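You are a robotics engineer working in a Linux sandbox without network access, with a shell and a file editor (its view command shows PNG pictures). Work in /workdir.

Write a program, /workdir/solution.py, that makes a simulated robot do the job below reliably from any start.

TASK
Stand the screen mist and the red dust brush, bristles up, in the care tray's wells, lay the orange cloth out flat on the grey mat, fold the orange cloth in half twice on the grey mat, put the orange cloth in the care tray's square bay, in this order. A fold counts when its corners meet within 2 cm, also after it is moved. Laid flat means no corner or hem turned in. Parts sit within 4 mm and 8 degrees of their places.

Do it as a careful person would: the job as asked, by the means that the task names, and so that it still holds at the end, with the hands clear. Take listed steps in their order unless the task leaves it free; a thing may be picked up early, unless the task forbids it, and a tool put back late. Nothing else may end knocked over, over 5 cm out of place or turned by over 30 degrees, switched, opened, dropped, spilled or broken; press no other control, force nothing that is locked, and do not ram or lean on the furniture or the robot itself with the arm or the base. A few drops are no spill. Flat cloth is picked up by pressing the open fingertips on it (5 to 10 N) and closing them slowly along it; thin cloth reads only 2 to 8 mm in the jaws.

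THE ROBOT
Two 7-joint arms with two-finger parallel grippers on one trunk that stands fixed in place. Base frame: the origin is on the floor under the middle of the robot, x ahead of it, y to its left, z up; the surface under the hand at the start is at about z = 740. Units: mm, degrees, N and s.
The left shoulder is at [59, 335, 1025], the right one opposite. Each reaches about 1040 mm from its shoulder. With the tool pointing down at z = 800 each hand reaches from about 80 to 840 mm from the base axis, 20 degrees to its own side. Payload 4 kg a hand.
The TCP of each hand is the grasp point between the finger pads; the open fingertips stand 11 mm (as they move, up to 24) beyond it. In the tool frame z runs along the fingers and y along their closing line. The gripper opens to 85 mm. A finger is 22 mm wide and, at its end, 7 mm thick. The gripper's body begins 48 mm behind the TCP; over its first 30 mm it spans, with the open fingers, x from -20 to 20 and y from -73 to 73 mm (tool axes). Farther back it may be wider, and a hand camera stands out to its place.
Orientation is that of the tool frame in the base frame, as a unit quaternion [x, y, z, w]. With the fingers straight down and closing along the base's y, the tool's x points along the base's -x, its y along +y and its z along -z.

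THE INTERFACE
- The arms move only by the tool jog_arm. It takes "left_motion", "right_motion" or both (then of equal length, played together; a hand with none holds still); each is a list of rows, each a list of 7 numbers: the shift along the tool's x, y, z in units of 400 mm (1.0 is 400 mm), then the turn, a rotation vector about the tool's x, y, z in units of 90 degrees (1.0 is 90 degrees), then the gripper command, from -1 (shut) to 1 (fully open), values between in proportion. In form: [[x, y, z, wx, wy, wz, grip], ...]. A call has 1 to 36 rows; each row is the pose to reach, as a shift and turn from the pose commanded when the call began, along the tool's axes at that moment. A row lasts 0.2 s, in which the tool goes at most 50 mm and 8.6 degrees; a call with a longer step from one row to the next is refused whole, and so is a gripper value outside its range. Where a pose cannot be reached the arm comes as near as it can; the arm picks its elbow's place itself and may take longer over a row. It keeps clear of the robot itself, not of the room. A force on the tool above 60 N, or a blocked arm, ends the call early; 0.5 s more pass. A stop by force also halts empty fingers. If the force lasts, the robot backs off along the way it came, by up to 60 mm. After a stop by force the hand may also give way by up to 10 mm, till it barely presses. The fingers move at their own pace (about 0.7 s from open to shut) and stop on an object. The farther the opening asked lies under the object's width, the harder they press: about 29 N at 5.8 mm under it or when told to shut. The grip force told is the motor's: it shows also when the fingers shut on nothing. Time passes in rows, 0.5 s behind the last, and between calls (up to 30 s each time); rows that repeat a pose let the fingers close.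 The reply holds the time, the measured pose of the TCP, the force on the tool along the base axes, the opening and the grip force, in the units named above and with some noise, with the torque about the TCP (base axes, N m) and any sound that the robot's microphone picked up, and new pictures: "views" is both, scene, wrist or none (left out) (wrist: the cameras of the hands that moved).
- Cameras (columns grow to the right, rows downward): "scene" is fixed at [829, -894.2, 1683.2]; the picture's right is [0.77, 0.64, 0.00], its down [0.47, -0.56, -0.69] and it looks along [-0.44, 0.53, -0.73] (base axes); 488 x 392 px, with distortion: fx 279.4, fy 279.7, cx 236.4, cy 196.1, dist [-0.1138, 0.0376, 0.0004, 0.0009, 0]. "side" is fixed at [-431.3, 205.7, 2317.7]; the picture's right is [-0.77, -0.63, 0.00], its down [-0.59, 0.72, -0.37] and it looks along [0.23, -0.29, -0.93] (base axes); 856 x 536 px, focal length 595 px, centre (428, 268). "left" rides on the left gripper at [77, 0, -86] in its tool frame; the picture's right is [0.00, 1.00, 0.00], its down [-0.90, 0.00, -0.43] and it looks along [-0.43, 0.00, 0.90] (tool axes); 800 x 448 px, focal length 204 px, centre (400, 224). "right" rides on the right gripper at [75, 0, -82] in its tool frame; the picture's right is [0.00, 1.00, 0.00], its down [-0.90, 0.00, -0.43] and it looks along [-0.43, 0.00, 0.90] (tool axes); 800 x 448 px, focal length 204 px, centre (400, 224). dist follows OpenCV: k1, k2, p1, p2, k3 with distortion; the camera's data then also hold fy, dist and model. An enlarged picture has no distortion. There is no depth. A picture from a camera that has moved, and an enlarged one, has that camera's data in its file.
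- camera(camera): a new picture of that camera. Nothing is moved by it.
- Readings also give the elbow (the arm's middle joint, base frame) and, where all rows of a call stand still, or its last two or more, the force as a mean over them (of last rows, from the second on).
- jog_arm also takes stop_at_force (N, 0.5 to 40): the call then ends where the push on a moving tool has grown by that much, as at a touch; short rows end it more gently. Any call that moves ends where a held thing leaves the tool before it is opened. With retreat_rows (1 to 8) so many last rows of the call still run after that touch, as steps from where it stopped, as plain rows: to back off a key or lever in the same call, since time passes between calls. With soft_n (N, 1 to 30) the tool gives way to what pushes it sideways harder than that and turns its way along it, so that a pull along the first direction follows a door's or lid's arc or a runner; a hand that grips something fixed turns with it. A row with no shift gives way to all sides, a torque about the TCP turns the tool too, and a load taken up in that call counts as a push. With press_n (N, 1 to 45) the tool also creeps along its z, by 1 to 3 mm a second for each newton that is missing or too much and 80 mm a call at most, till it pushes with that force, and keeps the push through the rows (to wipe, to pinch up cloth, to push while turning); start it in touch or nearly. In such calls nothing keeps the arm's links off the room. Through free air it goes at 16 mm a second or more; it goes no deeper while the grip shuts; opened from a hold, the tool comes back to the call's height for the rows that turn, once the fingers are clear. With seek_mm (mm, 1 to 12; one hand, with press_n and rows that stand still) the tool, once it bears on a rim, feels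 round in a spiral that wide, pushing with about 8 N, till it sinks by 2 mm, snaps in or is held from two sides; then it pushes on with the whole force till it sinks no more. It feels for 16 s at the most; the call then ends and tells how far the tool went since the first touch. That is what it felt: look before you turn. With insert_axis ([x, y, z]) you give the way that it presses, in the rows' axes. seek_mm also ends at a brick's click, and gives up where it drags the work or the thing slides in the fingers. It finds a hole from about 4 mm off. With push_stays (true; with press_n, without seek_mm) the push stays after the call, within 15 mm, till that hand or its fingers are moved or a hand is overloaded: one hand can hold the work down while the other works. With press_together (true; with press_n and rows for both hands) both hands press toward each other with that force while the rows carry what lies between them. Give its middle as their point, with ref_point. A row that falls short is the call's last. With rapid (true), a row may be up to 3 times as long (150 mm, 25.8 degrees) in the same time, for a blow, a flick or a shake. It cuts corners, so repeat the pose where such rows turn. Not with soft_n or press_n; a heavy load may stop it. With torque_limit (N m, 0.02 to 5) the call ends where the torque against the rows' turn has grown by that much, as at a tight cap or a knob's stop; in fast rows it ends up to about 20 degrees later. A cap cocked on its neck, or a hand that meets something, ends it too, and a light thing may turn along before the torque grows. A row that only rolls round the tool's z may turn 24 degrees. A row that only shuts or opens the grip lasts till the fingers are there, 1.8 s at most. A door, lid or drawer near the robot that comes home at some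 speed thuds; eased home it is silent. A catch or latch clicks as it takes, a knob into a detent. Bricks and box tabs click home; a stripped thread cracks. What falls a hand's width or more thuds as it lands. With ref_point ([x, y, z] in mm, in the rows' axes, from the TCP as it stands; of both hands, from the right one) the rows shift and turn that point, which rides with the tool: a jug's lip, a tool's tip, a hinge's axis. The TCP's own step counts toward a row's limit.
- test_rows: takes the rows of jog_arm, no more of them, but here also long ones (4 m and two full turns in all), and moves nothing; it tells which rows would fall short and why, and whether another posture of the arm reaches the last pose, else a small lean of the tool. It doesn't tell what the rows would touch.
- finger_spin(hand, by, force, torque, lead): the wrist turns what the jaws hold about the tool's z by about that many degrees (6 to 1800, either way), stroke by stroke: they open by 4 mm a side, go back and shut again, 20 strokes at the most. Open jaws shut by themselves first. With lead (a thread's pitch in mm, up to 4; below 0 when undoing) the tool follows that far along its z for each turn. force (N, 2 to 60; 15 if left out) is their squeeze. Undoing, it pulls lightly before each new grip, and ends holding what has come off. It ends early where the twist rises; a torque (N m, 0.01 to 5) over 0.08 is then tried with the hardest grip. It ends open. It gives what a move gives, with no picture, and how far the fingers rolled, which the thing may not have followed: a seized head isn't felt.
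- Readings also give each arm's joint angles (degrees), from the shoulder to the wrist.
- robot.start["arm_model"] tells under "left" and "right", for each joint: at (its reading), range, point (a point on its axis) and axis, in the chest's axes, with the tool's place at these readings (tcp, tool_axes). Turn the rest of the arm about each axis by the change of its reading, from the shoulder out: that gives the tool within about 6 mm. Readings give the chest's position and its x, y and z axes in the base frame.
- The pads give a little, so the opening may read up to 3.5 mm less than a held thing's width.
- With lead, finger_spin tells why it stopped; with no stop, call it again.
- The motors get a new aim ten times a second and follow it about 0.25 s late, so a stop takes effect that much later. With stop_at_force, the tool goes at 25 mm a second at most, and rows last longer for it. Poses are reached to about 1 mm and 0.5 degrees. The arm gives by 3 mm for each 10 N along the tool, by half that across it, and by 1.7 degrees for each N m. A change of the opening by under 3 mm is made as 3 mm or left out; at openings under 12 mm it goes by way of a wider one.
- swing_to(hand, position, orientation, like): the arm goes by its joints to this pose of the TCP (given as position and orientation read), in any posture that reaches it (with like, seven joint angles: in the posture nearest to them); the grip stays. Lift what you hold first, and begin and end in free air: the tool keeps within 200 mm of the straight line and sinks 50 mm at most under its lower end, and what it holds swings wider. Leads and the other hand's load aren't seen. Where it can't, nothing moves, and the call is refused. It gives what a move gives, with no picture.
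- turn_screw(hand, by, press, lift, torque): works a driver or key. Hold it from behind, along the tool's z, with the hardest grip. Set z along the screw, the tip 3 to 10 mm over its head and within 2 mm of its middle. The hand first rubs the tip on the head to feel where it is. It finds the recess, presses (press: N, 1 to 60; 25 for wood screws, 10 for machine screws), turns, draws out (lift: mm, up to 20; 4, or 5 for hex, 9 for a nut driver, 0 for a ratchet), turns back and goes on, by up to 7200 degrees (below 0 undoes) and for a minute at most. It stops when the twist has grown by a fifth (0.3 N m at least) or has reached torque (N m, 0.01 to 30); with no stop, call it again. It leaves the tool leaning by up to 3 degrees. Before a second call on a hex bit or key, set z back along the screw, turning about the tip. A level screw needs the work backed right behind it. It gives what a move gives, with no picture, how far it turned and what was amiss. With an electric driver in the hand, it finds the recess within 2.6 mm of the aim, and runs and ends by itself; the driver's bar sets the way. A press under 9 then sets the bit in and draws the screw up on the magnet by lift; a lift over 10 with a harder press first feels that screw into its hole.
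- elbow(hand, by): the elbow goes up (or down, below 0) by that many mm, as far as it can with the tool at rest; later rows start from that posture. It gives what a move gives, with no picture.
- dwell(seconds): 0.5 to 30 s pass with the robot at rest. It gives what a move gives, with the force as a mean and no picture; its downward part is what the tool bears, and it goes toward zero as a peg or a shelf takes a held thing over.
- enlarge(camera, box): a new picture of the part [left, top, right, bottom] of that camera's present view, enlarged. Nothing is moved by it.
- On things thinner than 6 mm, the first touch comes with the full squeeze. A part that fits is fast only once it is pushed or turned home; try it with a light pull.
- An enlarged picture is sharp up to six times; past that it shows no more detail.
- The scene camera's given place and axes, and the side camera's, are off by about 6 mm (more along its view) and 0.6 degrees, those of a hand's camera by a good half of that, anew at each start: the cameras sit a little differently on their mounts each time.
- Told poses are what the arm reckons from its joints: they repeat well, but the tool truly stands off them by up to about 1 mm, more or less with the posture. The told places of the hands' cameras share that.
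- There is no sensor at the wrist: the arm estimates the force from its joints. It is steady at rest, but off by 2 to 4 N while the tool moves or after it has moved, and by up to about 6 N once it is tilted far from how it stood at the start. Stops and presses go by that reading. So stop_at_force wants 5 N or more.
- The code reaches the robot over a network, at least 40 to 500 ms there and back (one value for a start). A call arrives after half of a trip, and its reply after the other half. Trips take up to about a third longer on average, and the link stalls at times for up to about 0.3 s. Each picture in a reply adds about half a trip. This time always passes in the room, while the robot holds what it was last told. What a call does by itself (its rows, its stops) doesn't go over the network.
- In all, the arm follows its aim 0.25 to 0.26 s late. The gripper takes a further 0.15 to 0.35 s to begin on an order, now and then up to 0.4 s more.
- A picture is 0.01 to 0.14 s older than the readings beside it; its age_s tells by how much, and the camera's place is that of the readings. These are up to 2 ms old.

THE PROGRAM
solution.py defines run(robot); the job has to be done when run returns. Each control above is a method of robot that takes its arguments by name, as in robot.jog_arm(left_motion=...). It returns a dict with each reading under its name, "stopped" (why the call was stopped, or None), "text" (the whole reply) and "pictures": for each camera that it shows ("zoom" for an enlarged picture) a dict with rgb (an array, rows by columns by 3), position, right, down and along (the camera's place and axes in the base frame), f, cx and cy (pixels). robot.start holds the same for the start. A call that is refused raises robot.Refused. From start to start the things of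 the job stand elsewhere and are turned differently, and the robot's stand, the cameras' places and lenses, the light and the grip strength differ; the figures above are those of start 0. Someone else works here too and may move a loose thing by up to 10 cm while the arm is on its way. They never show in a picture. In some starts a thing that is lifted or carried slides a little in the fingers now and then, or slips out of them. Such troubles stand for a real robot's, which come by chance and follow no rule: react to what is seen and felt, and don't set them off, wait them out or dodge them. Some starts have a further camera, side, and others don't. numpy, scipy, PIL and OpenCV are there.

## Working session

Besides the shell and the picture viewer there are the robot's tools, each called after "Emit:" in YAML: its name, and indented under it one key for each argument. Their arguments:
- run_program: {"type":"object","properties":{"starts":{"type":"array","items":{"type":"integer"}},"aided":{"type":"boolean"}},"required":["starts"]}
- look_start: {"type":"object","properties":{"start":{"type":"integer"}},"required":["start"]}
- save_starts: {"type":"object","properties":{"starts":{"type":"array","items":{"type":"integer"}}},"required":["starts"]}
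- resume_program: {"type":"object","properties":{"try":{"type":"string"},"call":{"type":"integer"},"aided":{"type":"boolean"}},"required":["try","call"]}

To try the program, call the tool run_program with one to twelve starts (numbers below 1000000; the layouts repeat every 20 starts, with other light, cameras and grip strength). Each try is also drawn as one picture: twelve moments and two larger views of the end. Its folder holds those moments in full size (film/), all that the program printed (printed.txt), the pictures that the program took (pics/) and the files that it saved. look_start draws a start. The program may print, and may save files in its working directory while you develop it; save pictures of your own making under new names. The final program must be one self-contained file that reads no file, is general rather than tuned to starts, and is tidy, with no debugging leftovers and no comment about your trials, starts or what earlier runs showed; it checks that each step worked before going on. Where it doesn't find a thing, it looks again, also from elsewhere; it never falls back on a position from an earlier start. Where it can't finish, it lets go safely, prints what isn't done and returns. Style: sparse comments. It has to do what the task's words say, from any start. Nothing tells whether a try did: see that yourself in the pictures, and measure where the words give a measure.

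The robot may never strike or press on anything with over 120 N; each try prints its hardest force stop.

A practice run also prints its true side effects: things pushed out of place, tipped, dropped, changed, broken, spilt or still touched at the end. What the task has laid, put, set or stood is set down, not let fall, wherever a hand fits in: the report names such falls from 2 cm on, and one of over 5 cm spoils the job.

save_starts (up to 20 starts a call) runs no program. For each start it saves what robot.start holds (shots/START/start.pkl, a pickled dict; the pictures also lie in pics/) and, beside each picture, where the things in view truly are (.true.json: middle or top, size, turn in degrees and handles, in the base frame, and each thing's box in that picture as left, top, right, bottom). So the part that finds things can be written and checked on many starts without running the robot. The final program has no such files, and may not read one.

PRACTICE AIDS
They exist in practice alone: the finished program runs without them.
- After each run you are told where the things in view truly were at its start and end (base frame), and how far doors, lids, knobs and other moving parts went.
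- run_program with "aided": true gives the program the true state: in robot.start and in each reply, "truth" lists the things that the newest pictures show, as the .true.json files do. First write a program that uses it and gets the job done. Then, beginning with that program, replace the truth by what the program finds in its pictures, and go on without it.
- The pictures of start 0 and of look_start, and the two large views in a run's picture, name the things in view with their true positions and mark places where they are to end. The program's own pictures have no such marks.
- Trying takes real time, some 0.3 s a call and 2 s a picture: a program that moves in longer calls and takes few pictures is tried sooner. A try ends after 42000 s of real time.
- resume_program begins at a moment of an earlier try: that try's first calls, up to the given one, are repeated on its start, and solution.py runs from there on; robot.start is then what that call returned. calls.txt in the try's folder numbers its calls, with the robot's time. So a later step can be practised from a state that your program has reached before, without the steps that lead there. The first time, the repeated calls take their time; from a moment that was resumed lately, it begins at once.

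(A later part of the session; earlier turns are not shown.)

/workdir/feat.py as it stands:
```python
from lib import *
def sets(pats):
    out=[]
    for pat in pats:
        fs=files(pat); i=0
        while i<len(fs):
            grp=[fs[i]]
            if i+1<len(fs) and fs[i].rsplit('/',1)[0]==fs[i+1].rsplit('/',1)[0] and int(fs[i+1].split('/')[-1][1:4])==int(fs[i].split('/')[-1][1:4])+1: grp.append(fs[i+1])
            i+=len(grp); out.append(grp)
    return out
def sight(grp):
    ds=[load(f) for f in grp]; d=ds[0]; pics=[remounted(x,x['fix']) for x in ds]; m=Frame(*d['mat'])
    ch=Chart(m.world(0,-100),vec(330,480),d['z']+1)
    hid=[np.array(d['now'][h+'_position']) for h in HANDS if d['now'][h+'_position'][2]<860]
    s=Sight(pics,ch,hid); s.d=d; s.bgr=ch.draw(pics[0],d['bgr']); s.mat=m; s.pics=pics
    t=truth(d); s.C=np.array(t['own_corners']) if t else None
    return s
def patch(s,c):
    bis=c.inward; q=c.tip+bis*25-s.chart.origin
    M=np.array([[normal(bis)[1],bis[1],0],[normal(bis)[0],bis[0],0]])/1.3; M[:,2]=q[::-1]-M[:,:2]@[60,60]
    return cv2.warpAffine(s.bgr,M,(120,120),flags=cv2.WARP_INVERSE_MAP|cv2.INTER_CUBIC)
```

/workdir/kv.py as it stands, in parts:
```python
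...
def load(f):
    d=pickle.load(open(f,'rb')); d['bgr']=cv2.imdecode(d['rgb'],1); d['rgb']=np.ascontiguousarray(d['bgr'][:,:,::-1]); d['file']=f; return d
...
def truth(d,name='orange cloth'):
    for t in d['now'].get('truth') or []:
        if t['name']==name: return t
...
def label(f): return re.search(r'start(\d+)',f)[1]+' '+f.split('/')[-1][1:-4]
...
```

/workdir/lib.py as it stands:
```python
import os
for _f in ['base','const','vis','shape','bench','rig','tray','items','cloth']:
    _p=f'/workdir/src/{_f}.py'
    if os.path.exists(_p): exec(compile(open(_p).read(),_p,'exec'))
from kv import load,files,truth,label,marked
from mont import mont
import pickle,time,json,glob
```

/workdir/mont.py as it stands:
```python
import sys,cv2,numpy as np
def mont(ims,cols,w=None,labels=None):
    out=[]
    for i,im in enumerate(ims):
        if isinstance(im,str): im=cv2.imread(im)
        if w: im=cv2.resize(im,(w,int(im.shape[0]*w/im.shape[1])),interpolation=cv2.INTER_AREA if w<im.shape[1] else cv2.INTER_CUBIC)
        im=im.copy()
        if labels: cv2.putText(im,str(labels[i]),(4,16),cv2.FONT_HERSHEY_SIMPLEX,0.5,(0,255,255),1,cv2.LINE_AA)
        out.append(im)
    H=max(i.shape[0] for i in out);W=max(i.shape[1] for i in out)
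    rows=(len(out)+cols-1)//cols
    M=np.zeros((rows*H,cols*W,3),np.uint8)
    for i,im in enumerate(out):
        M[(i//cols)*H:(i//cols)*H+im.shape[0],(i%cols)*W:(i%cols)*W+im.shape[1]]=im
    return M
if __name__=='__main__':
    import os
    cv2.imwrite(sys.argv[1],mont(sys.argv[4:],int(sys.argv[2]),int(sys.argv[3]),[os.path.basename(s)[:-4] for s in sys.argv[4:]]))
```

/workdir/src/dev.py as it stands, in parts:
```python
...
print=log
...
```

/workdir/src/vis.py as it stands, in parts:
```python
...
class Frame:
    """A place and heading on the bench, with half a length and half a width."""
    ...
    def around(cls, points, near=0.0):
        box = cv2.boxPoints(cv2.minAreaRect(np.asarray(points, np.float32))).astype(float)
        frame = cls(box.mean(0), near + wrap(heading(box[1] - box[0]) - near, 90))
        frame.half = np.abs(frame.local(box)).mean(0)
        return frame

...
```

View /workdir/tmp/a.png

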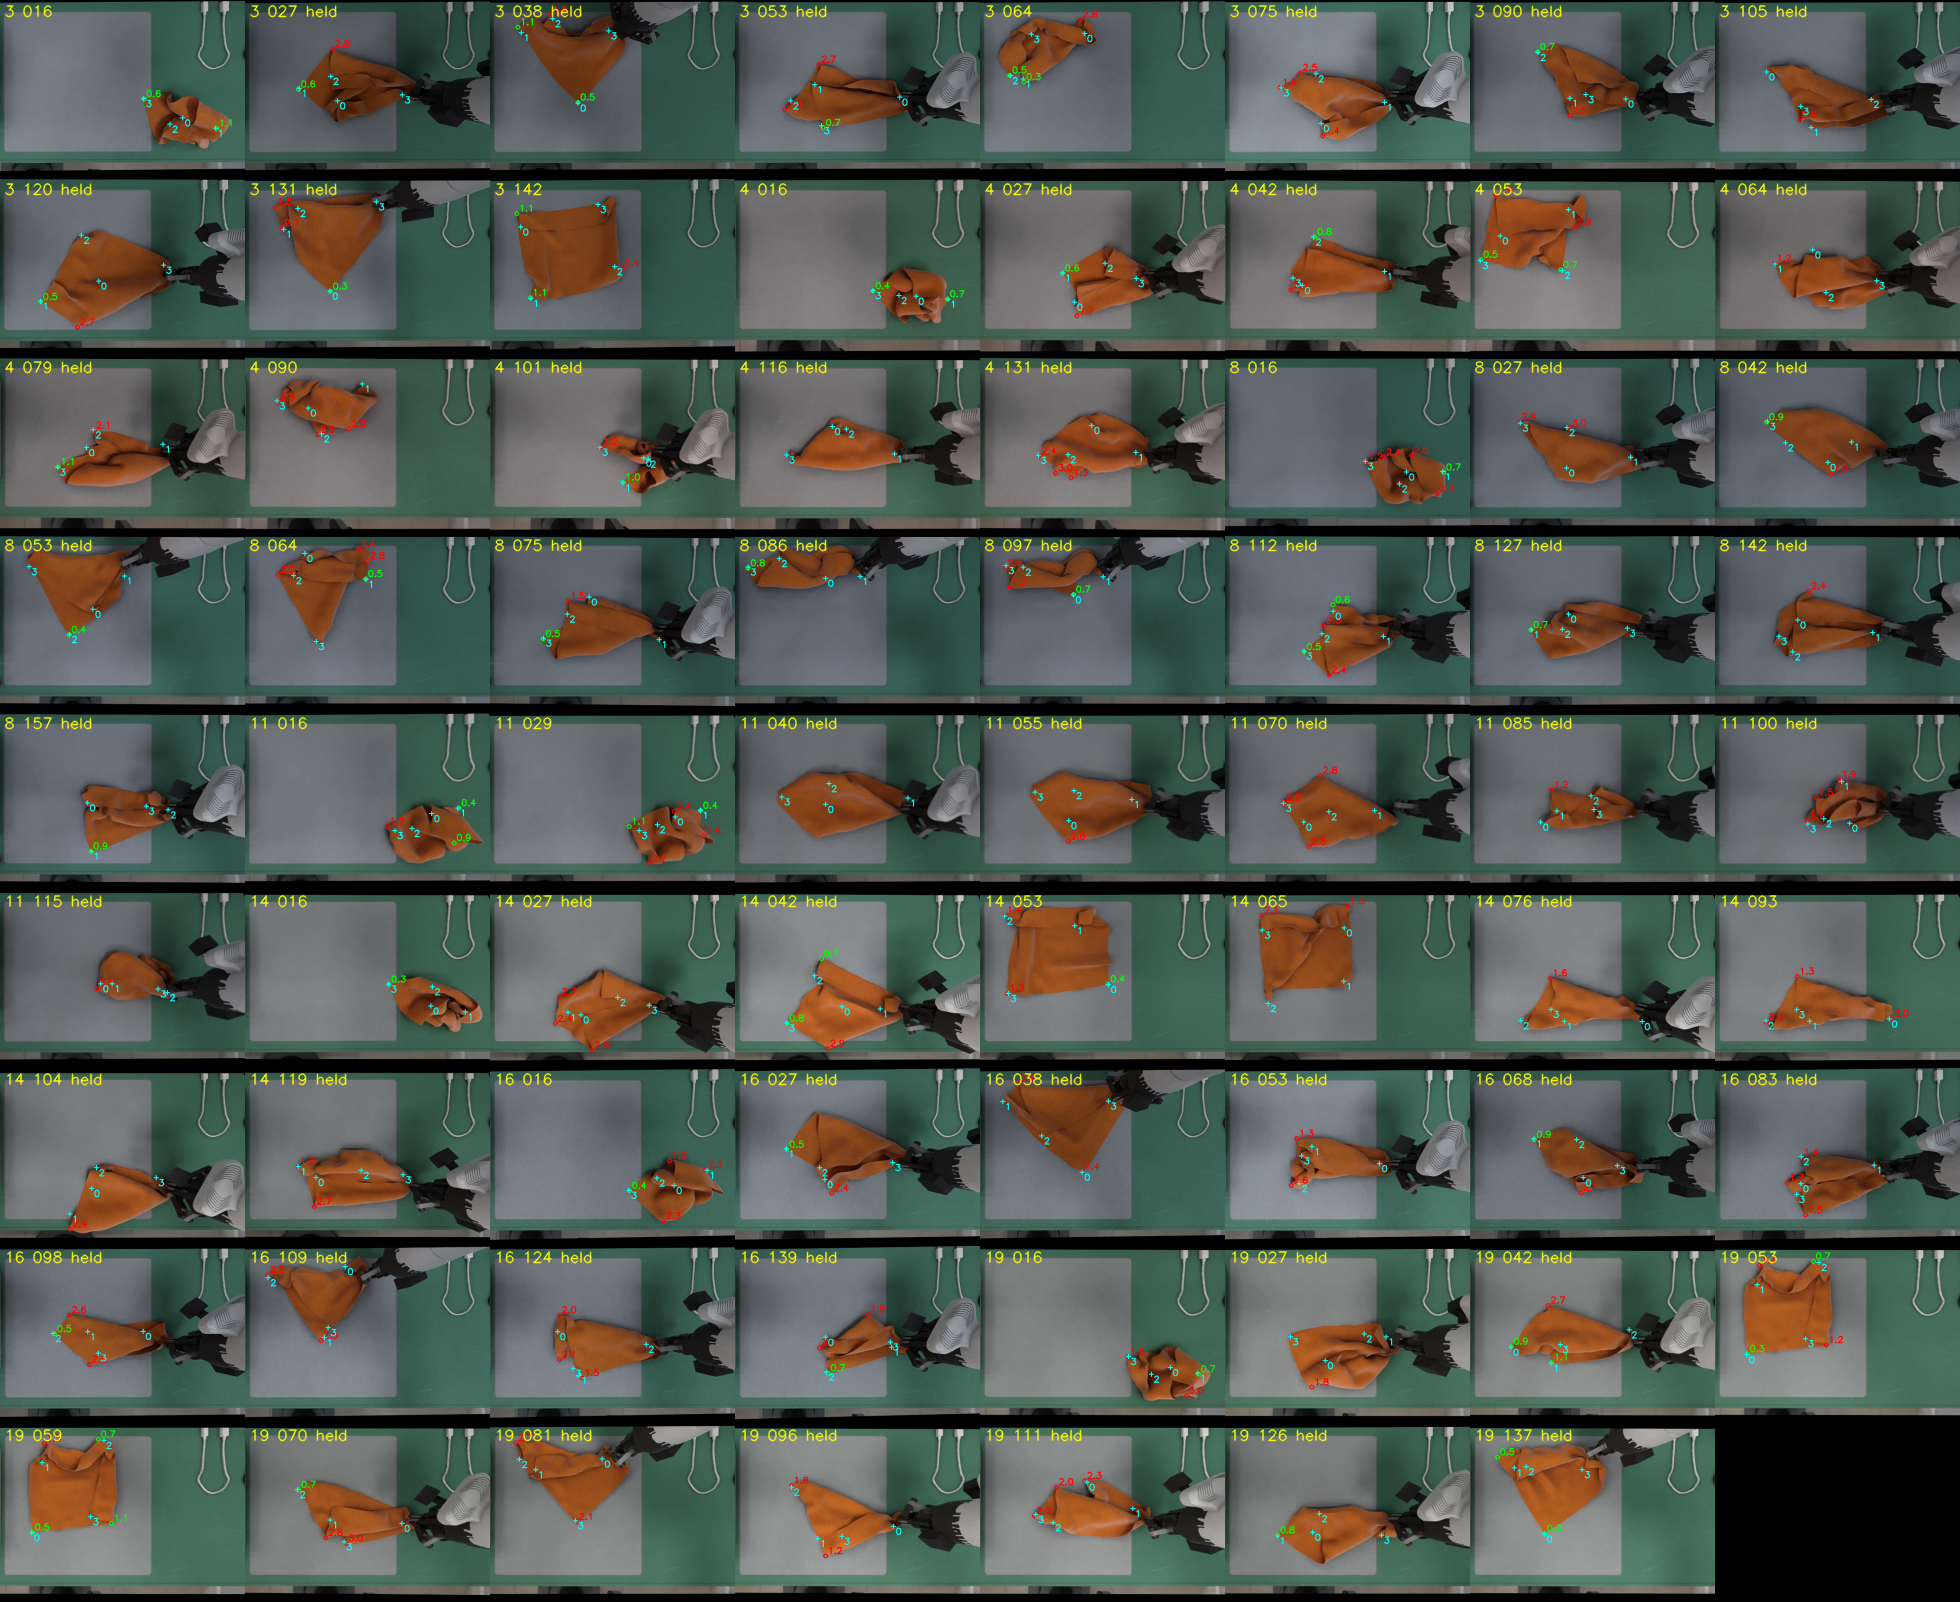

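```bash
cd /workdir && python3 kv.py 3 640 '011_start5/k056*' '011_start5/k082*' '011_start6/k082*' '011_start0/k077*' '011_start1/k063*' '011_start5/k093*' && python3 - <<'E'
import json,glob
for k in (0,5,6,12):
    f=glob.glob(f'/workdir/shots/{k}/**/*scene*.true.json',recursive=True)[0]
    d=json.load(open(f))
    d=d if isinstance(d,list) else d.get('things',d)
    for t in d:
        if 'cloth' in t['name']: print(k,t)
E
tail -3 runs/011_start5/log.txt; which gcc cc g++ clang
```

```text
0 {'name': 'orange cloth', 'centre': [555.0, -303.0, 762.0], 'corners': [[481.0, -362.0, 751.0], [534.0, -404.0, 741.0], [635.0, -234.0, 752.0], [518.0, -209.0, 767.0]], 'top_z': 808.0, 'own_corners': [[553.0, -313.0, 741.0], [534.0, -404.0, 741.0], [555.0, -283.0, 808.0], [616.0, -231.0, 741.0]], 'lies_open': 0.27, 'box': [257, 220, 307, 257]}
5 {'name': 'orange cloth', 'centre': [517.0, -360.0, 763.0], 'corners': [[437.0, -341.0, 757.0], [524.0, -463.0, 741.0], [596.0, -347.0, 762.0], [542.0, -256.0, 741.0]], 'top_z': 809.0, 'own_corners': [[518.0, -371.0, 740.0], [524.0, -463.0, 741.0], [520.0, -332.0, 779.0], [542.0, -256.0, 741.0]], 'lies_open': 0.23, 'box': [254, 246, 290, 280]}
6 {'name': 'orange cloth', 'centre': [411.0, -296.0, 762.0], 'corners': [[352.0, -222.0, 761.0], [351.0, -362.0, 751.0], [411.0, -393.0, 741.0], [459.0, -199.0, 741.0]], 'top_z': 810.0, 'own_corners': [[423.0, -301.0, 741.0], [411.0, -393.0, 741.0], [399.0, -279.0, 807.0], [459.0, -199.0, 741.0]], 'lies_open': 0.24, 'box': [150, 178, 175, 194]}
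12 {'name': 'orange cloth', 'centre': [482.0, -245.0, 763.0], 'corners': [[432.0, -330.0, 747.0], [497.0, -355.0, 741.0], [531.0, -176.0, 751.0], [496.0, -135.0, 741.0]], 'top_z': 809.0, 'own_corners': [[487.0, -262.0, 741.0], [497.0, -355.0, 741.0], [460.0, -214.0, 783.0], [496.0, -135.0, 741.0]], 'lies_open': 0.23, 'box': [197, 267, 247, 304]}
>> lay_flat True
>> lay_flat True
GIVEUP the cloth does not lie flatwhich: no gcc in (/usr/local/sbin:/usr/local/bin:/usr/sbin:/usr/bin:/sbin:/bin)
which: no cc in (/usr/local/sbin:/usr/local/bin:/usr/sbin:/usr/bin:/sbin:/bin)
which: no g++ in (/usr/local/sbin:/usr/local/bin:/usr/sbin:/usr/bin:/sbin:/bin)
which: no clang in (/usr/local/sbin:/usr/local/bin:/usr/sbin:/usr/bin:/sbin:/bin)
```

View /workdir/tmp/a.png

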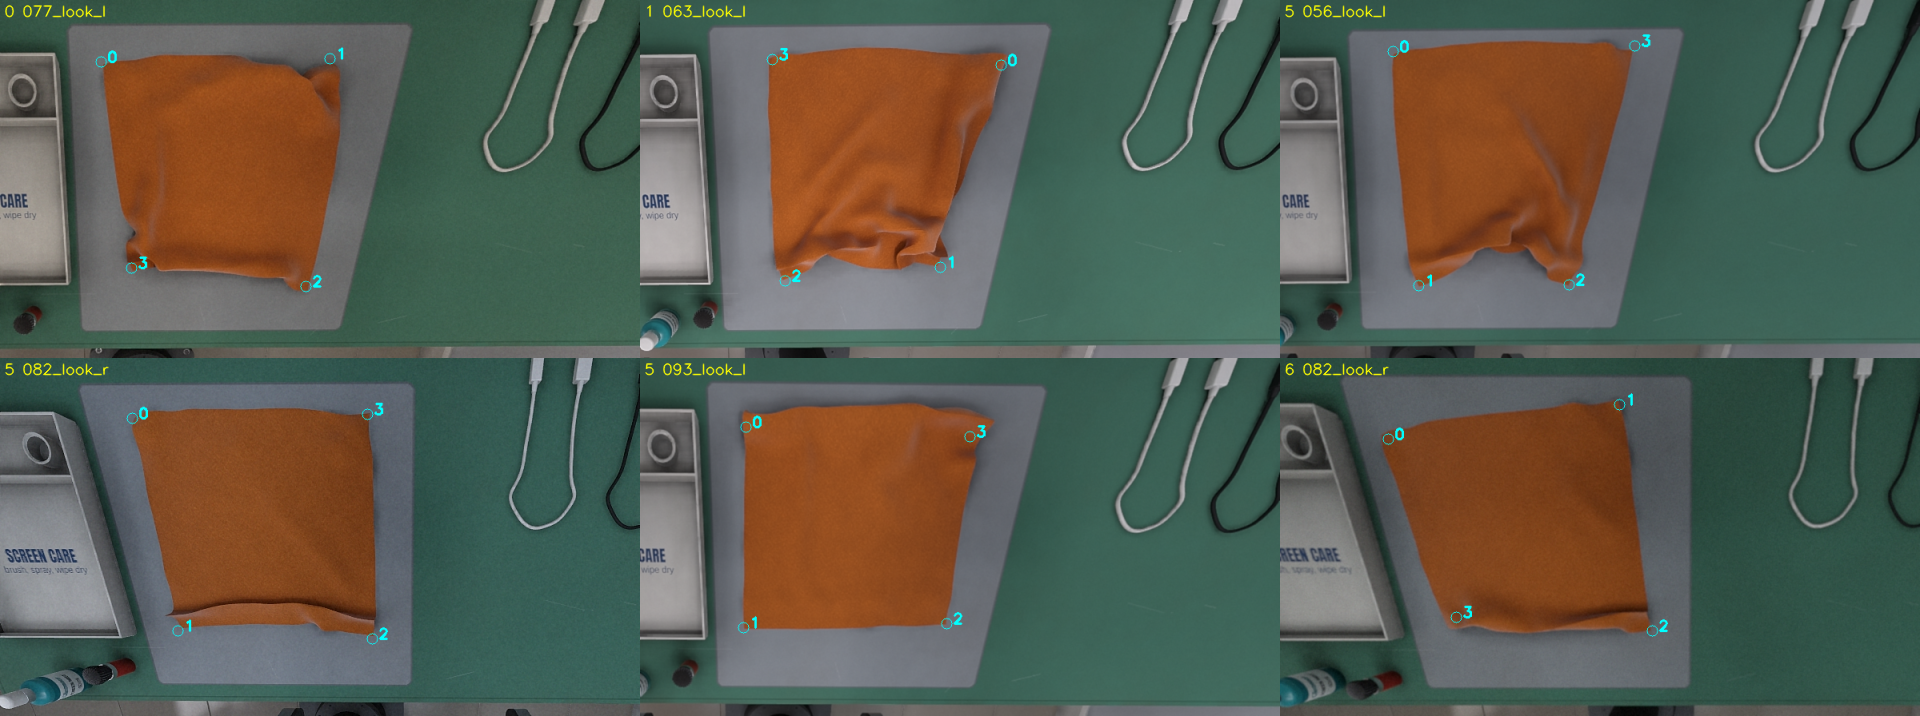

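```bash
cd /workdir && grep -n -B4 -A3 '!!' runs/011_start6/log.txt | cut -c1-330; echo; grep -n -B3 -A2 '!!' runs/011_start19/log.txt | cut -c1-330; echo; sed -n '/#56 /,/#81 /p' runs/011_start5/log.txt | cut -c1-250 | sed 's/ C\[.*//' 
```

```text
68-#51 109.4s/777 jog_ rise<let_go | l [647,120,860] [29,8,0] w49.7 F[0,-2,-1] C[[427,-11,745],[659,-101,744],[538,3,741],[651,139,741]] 0.55
69-#52 112.5s/803 jog_ look<open_up | l [428,62,1058] [0,8,0] w85.1 F[0,-1,0] C[[427,-11,745],[659,-101,744],[538,3,741],[651,139,741]] 0.55
70-#53 Nones/806 enla look<open_up C[[427,-11,745],[659,-101,744],[538,3,741],[651,139,741]] 0.55
71-   PINCH left start [469, -6] out -174 span 68.0 share 1.0 tilt [-84.61978369   0.           0.        ]
72:#54 119.3s/860 jog_ pinch<open_up | l [467,-3,856] [-81,0,0] w68.4 F[0,0,1] C[[427,-11,745],[659,-101,744],[538,3,741],[651,139,741]] 0.55 !! left hand out of reach,approached as far as the arm can: row 11 (row 11: the arm would meet the other arm; short by 10.0 mm and 4.0 degrees)
73-#55 120.5s/871 jog_ rise<pinch | l [468,-3,860] [-81,0,0] w68.4 F[1,0,0] C[[427,-11,745],[659,-101,744],[538,3,741],[651,139,741]] 0.55
74->> pinch False
75-#56 123.5s/894 jog_ look<open_up | l [426,64,1060] [0,8,0] w85.1 F[0,-1,-1] C[[427,-11,745],[659,-101,744],[538,3,741],[651,139,741]] 0.55

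75->> turn_out None
76-#55 131.4s/874 jog_ open_up<spread | l [470,260,1070] [0,12,0] w85.2 F[-1,0,-2] C[[494,229,741],[683,201,751],[743,34,741],[537,70,751]] 0.56
77-   PINCH right start [511, 184] out 97 span 68.0 share 1.0 tilt [7.85152855 0.         0.        ]
78:#56 134.1s/880 jog_ pinch<open_up | r [507,156,868] [7,1,0] w68.4 F[0,-1,-1] C[[494,229,741],[683,201,751],[743,34,741],[537,70,751]] 0.56 !! right hand out of reach,approached as far as the arm can: row 8 (row 8: the arm would meet the other arm; short by 35.0 mm and 1.0 degrees)
79-#57 135.2s/882 jog_ rise<pinch | r [507,156,868] [7,1,0] w68.4 F[0,-1,-1] C[[494,229,741],[683,201,751],[743,34,741],[537,70,751]] 0.56
80->> pinch False

#56 Nones/702 enla look<spread
#57 Nones/703 enla look<spread
>> lay_flat None
>> lay_flat None
   PINCH left start [758, 72] out 48 span 56.0 share 1.0 tilt [-41.84038795   8.           0.        ]
   PINCH right start [754, -156] out -9 span 56.0 share 1.0 tilt [80.7019084  0.         0.       ]
#58 118.8s/716 jog_ pinch<turn_out | l [764,67,813] [-42,8,0] w56.5 F[1,0,0] | r [753,-156,810] [81,0,0] w56.5 F[-1,0,0]
#59 120.8s/724 jog_ pinch<turn_out | l [765,67,764] [-42,8,0] w56.5 F[1,1,2] | r [754,-156,763] [81,0,0] w56.5 F[0,0,3]
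#60 122.2s/732 jog_ pinch<turn_out | l [766,67,762] [-42,8,0] w56.7 F[-1,3,9] T-0.46 r0.0 | r [754,-156,761] [81,0,0] w56.7 F[-2,0,9] T0.04 r0.0
#61 125.2s/756 jog_ pinch<turn_out | l [748,44,766] [-42,8,0] w1.7 F[-1,2,10] T-0.39 r0.2 | r [731,-153,766] [81,0,-1] w1.7 F[4,0,10] T-0.16 r-0.9
#62 126.3s/771 jog_ pinch<turn_out | l [747,46,778] [-42,8,0] w1.7 F[0,2,0] | r [726,-152,777] [81,0,0] w1.7 F[0,0,1]
>> pinch True
#63 129.9s/806 jog_ carry<lay_away | l [463,51,1075] [-37,8,0] w1.7 F[0,0,0] | r [460,-141,1075] [60,8,0] w1.7 F[0,-1,1]
#64 133.3s/841 jog_ carry<lay_away | l [750,51,781] [-38,8,0] w1.7 F[-1,0,0] | r [747,-140,779] [60,8,0] w1.7 F[-3,-2,1]
>> lay_away None
#65 135.5s/857 jog_ let_go<turn_out | l [750,51,781] [-38,8,0] w50.0 F[0,0,0] | r [746,-140,780] [60,8,0] w50.4 F[-3,-2,1]
#66 137.3s/863 jog_ rise<let_go | l [749,51,860] [-38,10,1] w50.0 F[1,0,-1] | r [746,-138,861] [60,8,0] w50.4 F[0,0,-1]
>> turn_out True
#67 140.8s/869 jog_ look<spread | l [528,93,1061] [0,8,0] w85.3 F[1,1,1] | r [529,-236,1060] [0,8,0] w85.3 F[-1,-1,2]
#68 Nones/870 enla look<spread
#69 Nones/871 enla look<spread
   PINCH left start [543, 100] out -176 span 56.0 share 1.0 tilt [-86.68875755   0.           0.        ]
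   PINCH right start [553, -171] out -179 span 56.0 share 1.0 tilt [90.49167229  0.          0.        ]
#70 144.8s/878 jog_ pinch<lay_flat | l [542,100,809] [-87,0,0] w56.1 F[1,0,0] | r [553,-172,809] [90,0,0] w56.5 F[-1,-1,1]
#71 145.9s/881 jog_ pinch<lay_flat | l [544,100,765] [-87,0,0] w56.1 F[1,1,1] | r [553,-170,764] [90,0,0] w56.5 F[0,-1,0]
#72 147.3s/889 jog_ pinch<lay_flat | l [544,100,761] [-87,0,0] w56.5 F[-2,1,9] T-0.30 r0.2 | r [554,-170,761] [90,0,0] w57.1 F[-3,-1,11] T0.17 r0.0
#73 150.3s/913 jog_ pinch<lay_flat | l [569,101,765] [-87,0,0] w2.1 F[-7,0,9] T-0.10 r-0.1 | r [579,-169,766] [90,0,0] w2.1 F[-6,-1,10] T-0.00 r0.1
#74 151.5s/925 jog_ pinch<lay_flat | l [572,102,780] [-87,0,0] w2.1 F[-1,1,-1] | r [581,-170,782] [90,0,0] w2.1 F[-2,0,2]
>> pinch True
#75 155.3s/959 jog_ carry<lay_flat | l [834,85,1028] [-87,10,30] w2.1 F[0,0,1] | r [837,-173,1029] [89,6,-27] w2.1 F[-3,1,1]
#76 159.3s/999 jog_ carry<lay_flat | l [556,90,769] [-90,0,0] w2.1 F[0,3,4] | r [555,-184,766] [90,0,0] w2.1 F[0,1,2]
#77 160.7s/1014 jog_ unpinch<lay_flat | l [556,90,768] [-90,0,0] w2.1 F[-1,4,6] T-0.12 r-0.0 | r [555,-184,766] [90,0,0] w2.1 F[0,0,5] T0.02 r0.2
#78 163.9s/1040 jog_ unpinch<lay_flat | l [510,89,759] [-90,0,1] w62.4 F[4,0,4] T-0.09 r0.6 | r [508,-184,760] [90,0,0] w61.1 F[0,0,5] T-0.43 r-0.3
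#79 164.9s/1048 jog_ unpinch<lay_flat | l [507,90,787] [-90,0,0] w61.5 F[0,2,-1] | r [507,-184,788] [90,0,0] w60.9 F[0,0,2]
>> lay_flat True
>> lay_flat True
#80 168.5s/1054 jog_ look<spread | l [527,93,1060] [0,8,0] w85.3 F[0,0,0] | r [528,-237,1060] [0,8,0] w84.8 F[-1,0,1]
#81 Nones/1055 enla look<spread
```

```bash
cd /workdir && cat > tmp/v2.py <<'E'
import sys; sys.path.insert(0,'/workdir')
from feat import *
last=None
for g in sets(['011_start*/k*look*']):
    s=sight(g); st=label(g[0]).split()[0]
    if st!=last: print(); print(st+':',end=' '); last=st
    f=Frame.around(s.line)
    print(label(g[0]).split()[1][:3]+('h' if len(g)==1 else ''),'%.0f/%.0f/%.0f'%(s.area/820,100*truth(s.d)['lies_open'],25*s.area/f.half.prod()),end='  ')
E
python3 tmp/v2.py
```

```text
0: 016 26/27/69  027h 53/49/71  031 51/49/71  042h 57/54/67  053h 47/44/60  064 71/68/85  077 87/83/83  088h 28/27/58  099 49/48/73  110h 44/40/61  121 74/71/79  133 72/68/88  
1: 016 23/23/72  027h 71/66/70  038 87/82/85  050 51/49/75  063 80/76/85  075 69/66/73  086h 37/37/62  090 46/45/64  101h 26/27/66  105 28/29/68  116h 33/32/70  
3: 016 21/22/66  027h 43/42/67  038h 46/44/63  042 47/45/63  053h 42/41/65  064 30/30/73  075h 39/39/62  079 39/39/61  090h 38/37/63  094 39/39/64  105h 37/36/60  109 37/37/61  120h 67/62/70  131h 56/52/63  142 70/68/86  
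4: 016 21/22/73  027h 35/34/79  031 35/35/75  042h 38/36/69  053 47/47/76  064h 40/40/72  068 40/40/72  079h 35/34/64  090 25/26/62  101h 16/19/54  105 21/22/63  116h 34/34/64  120 34/34/64  131h 42/40/72  
5: 016 22/23/67  027h 70/66/68  031 68/66/69  043 67/67/86  056 88/84/84  068 89/85/92  081 92/89/94  093 91/83/96  
6: 016 24/24/74  027h 33/34/63  031 34/35/58  042h 49/47/62  053h 56/55/68  057h 56/55/68  068 75/72/89  081 90/86/92  093 79/75/89  105 55/53/83  116h 37/37/67  120 39/39/65  
8: 016 24/24/70  027h 36/35/62  031 35/35/64  042h 41/37/68  053h 46/43/61  064 38/37/60  075h 37/36/63  086h 29/29/71  097h 22/22/60  101 21/22/64  112h 33/30/62  116 33/33/62  127h 35/34/71  131 34/35/73  142h 42/40/69  146 41/41/70  157h 35/35/69  
11: 016 25/25/74  029 25/23/76  040h 52/49/70  044 51/50/71  055h 51/47/70  059 50/48/71  070h 42/40/65  074 40/40/62  085h 24/24/71  089 23/24/72  100h 22/22/71  104 23/25/69  115h 25/24/77  
12: 016 21/23/63  027h 54/51/75  031 54/53/75  044 55/55/75  056 55/53/82  067h 34/34/67  071 33/35/67  082h 30/29/70  093 65/64/79  104h 35/35/67  115h 46/44/60  126h 53/50/66  130 51/51/67  
14: 016 21/22/72  027h 44/43/72  031 43/43/70  042h 51/49/73  053 70/67/89  065 60/59/84  076h 30/30/57  080 30/30/55  093 30/31/55  104h 39/36/67  108 40/38/65  119h 42/40/75  
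16: 016 23/23/76  027h 45/44/66  038h 57/55/67  042 58/55/67  053h 29/29/67  057 28/30/67  068h 35/34/63  072 34/35/65  083h 34/33/70  087 32/34/64  098h 32/32/64  109h 36/37/57  113 35/37/57  124h 36/37/67  128 35/37/69  139h 24/25/71  
19: 016 22/22/70  027h 47/44/75  031 44/44/73  042h 39/38/66  053 58/56/87  059 58/56/87  070h 39/40/67  081h 44/42/62  085 44/43/62  096h 35/33/53  100 35/35/54  111h 38/36/66  115 37/38/70  126h 37/36/62  137h 52/48/75  
```

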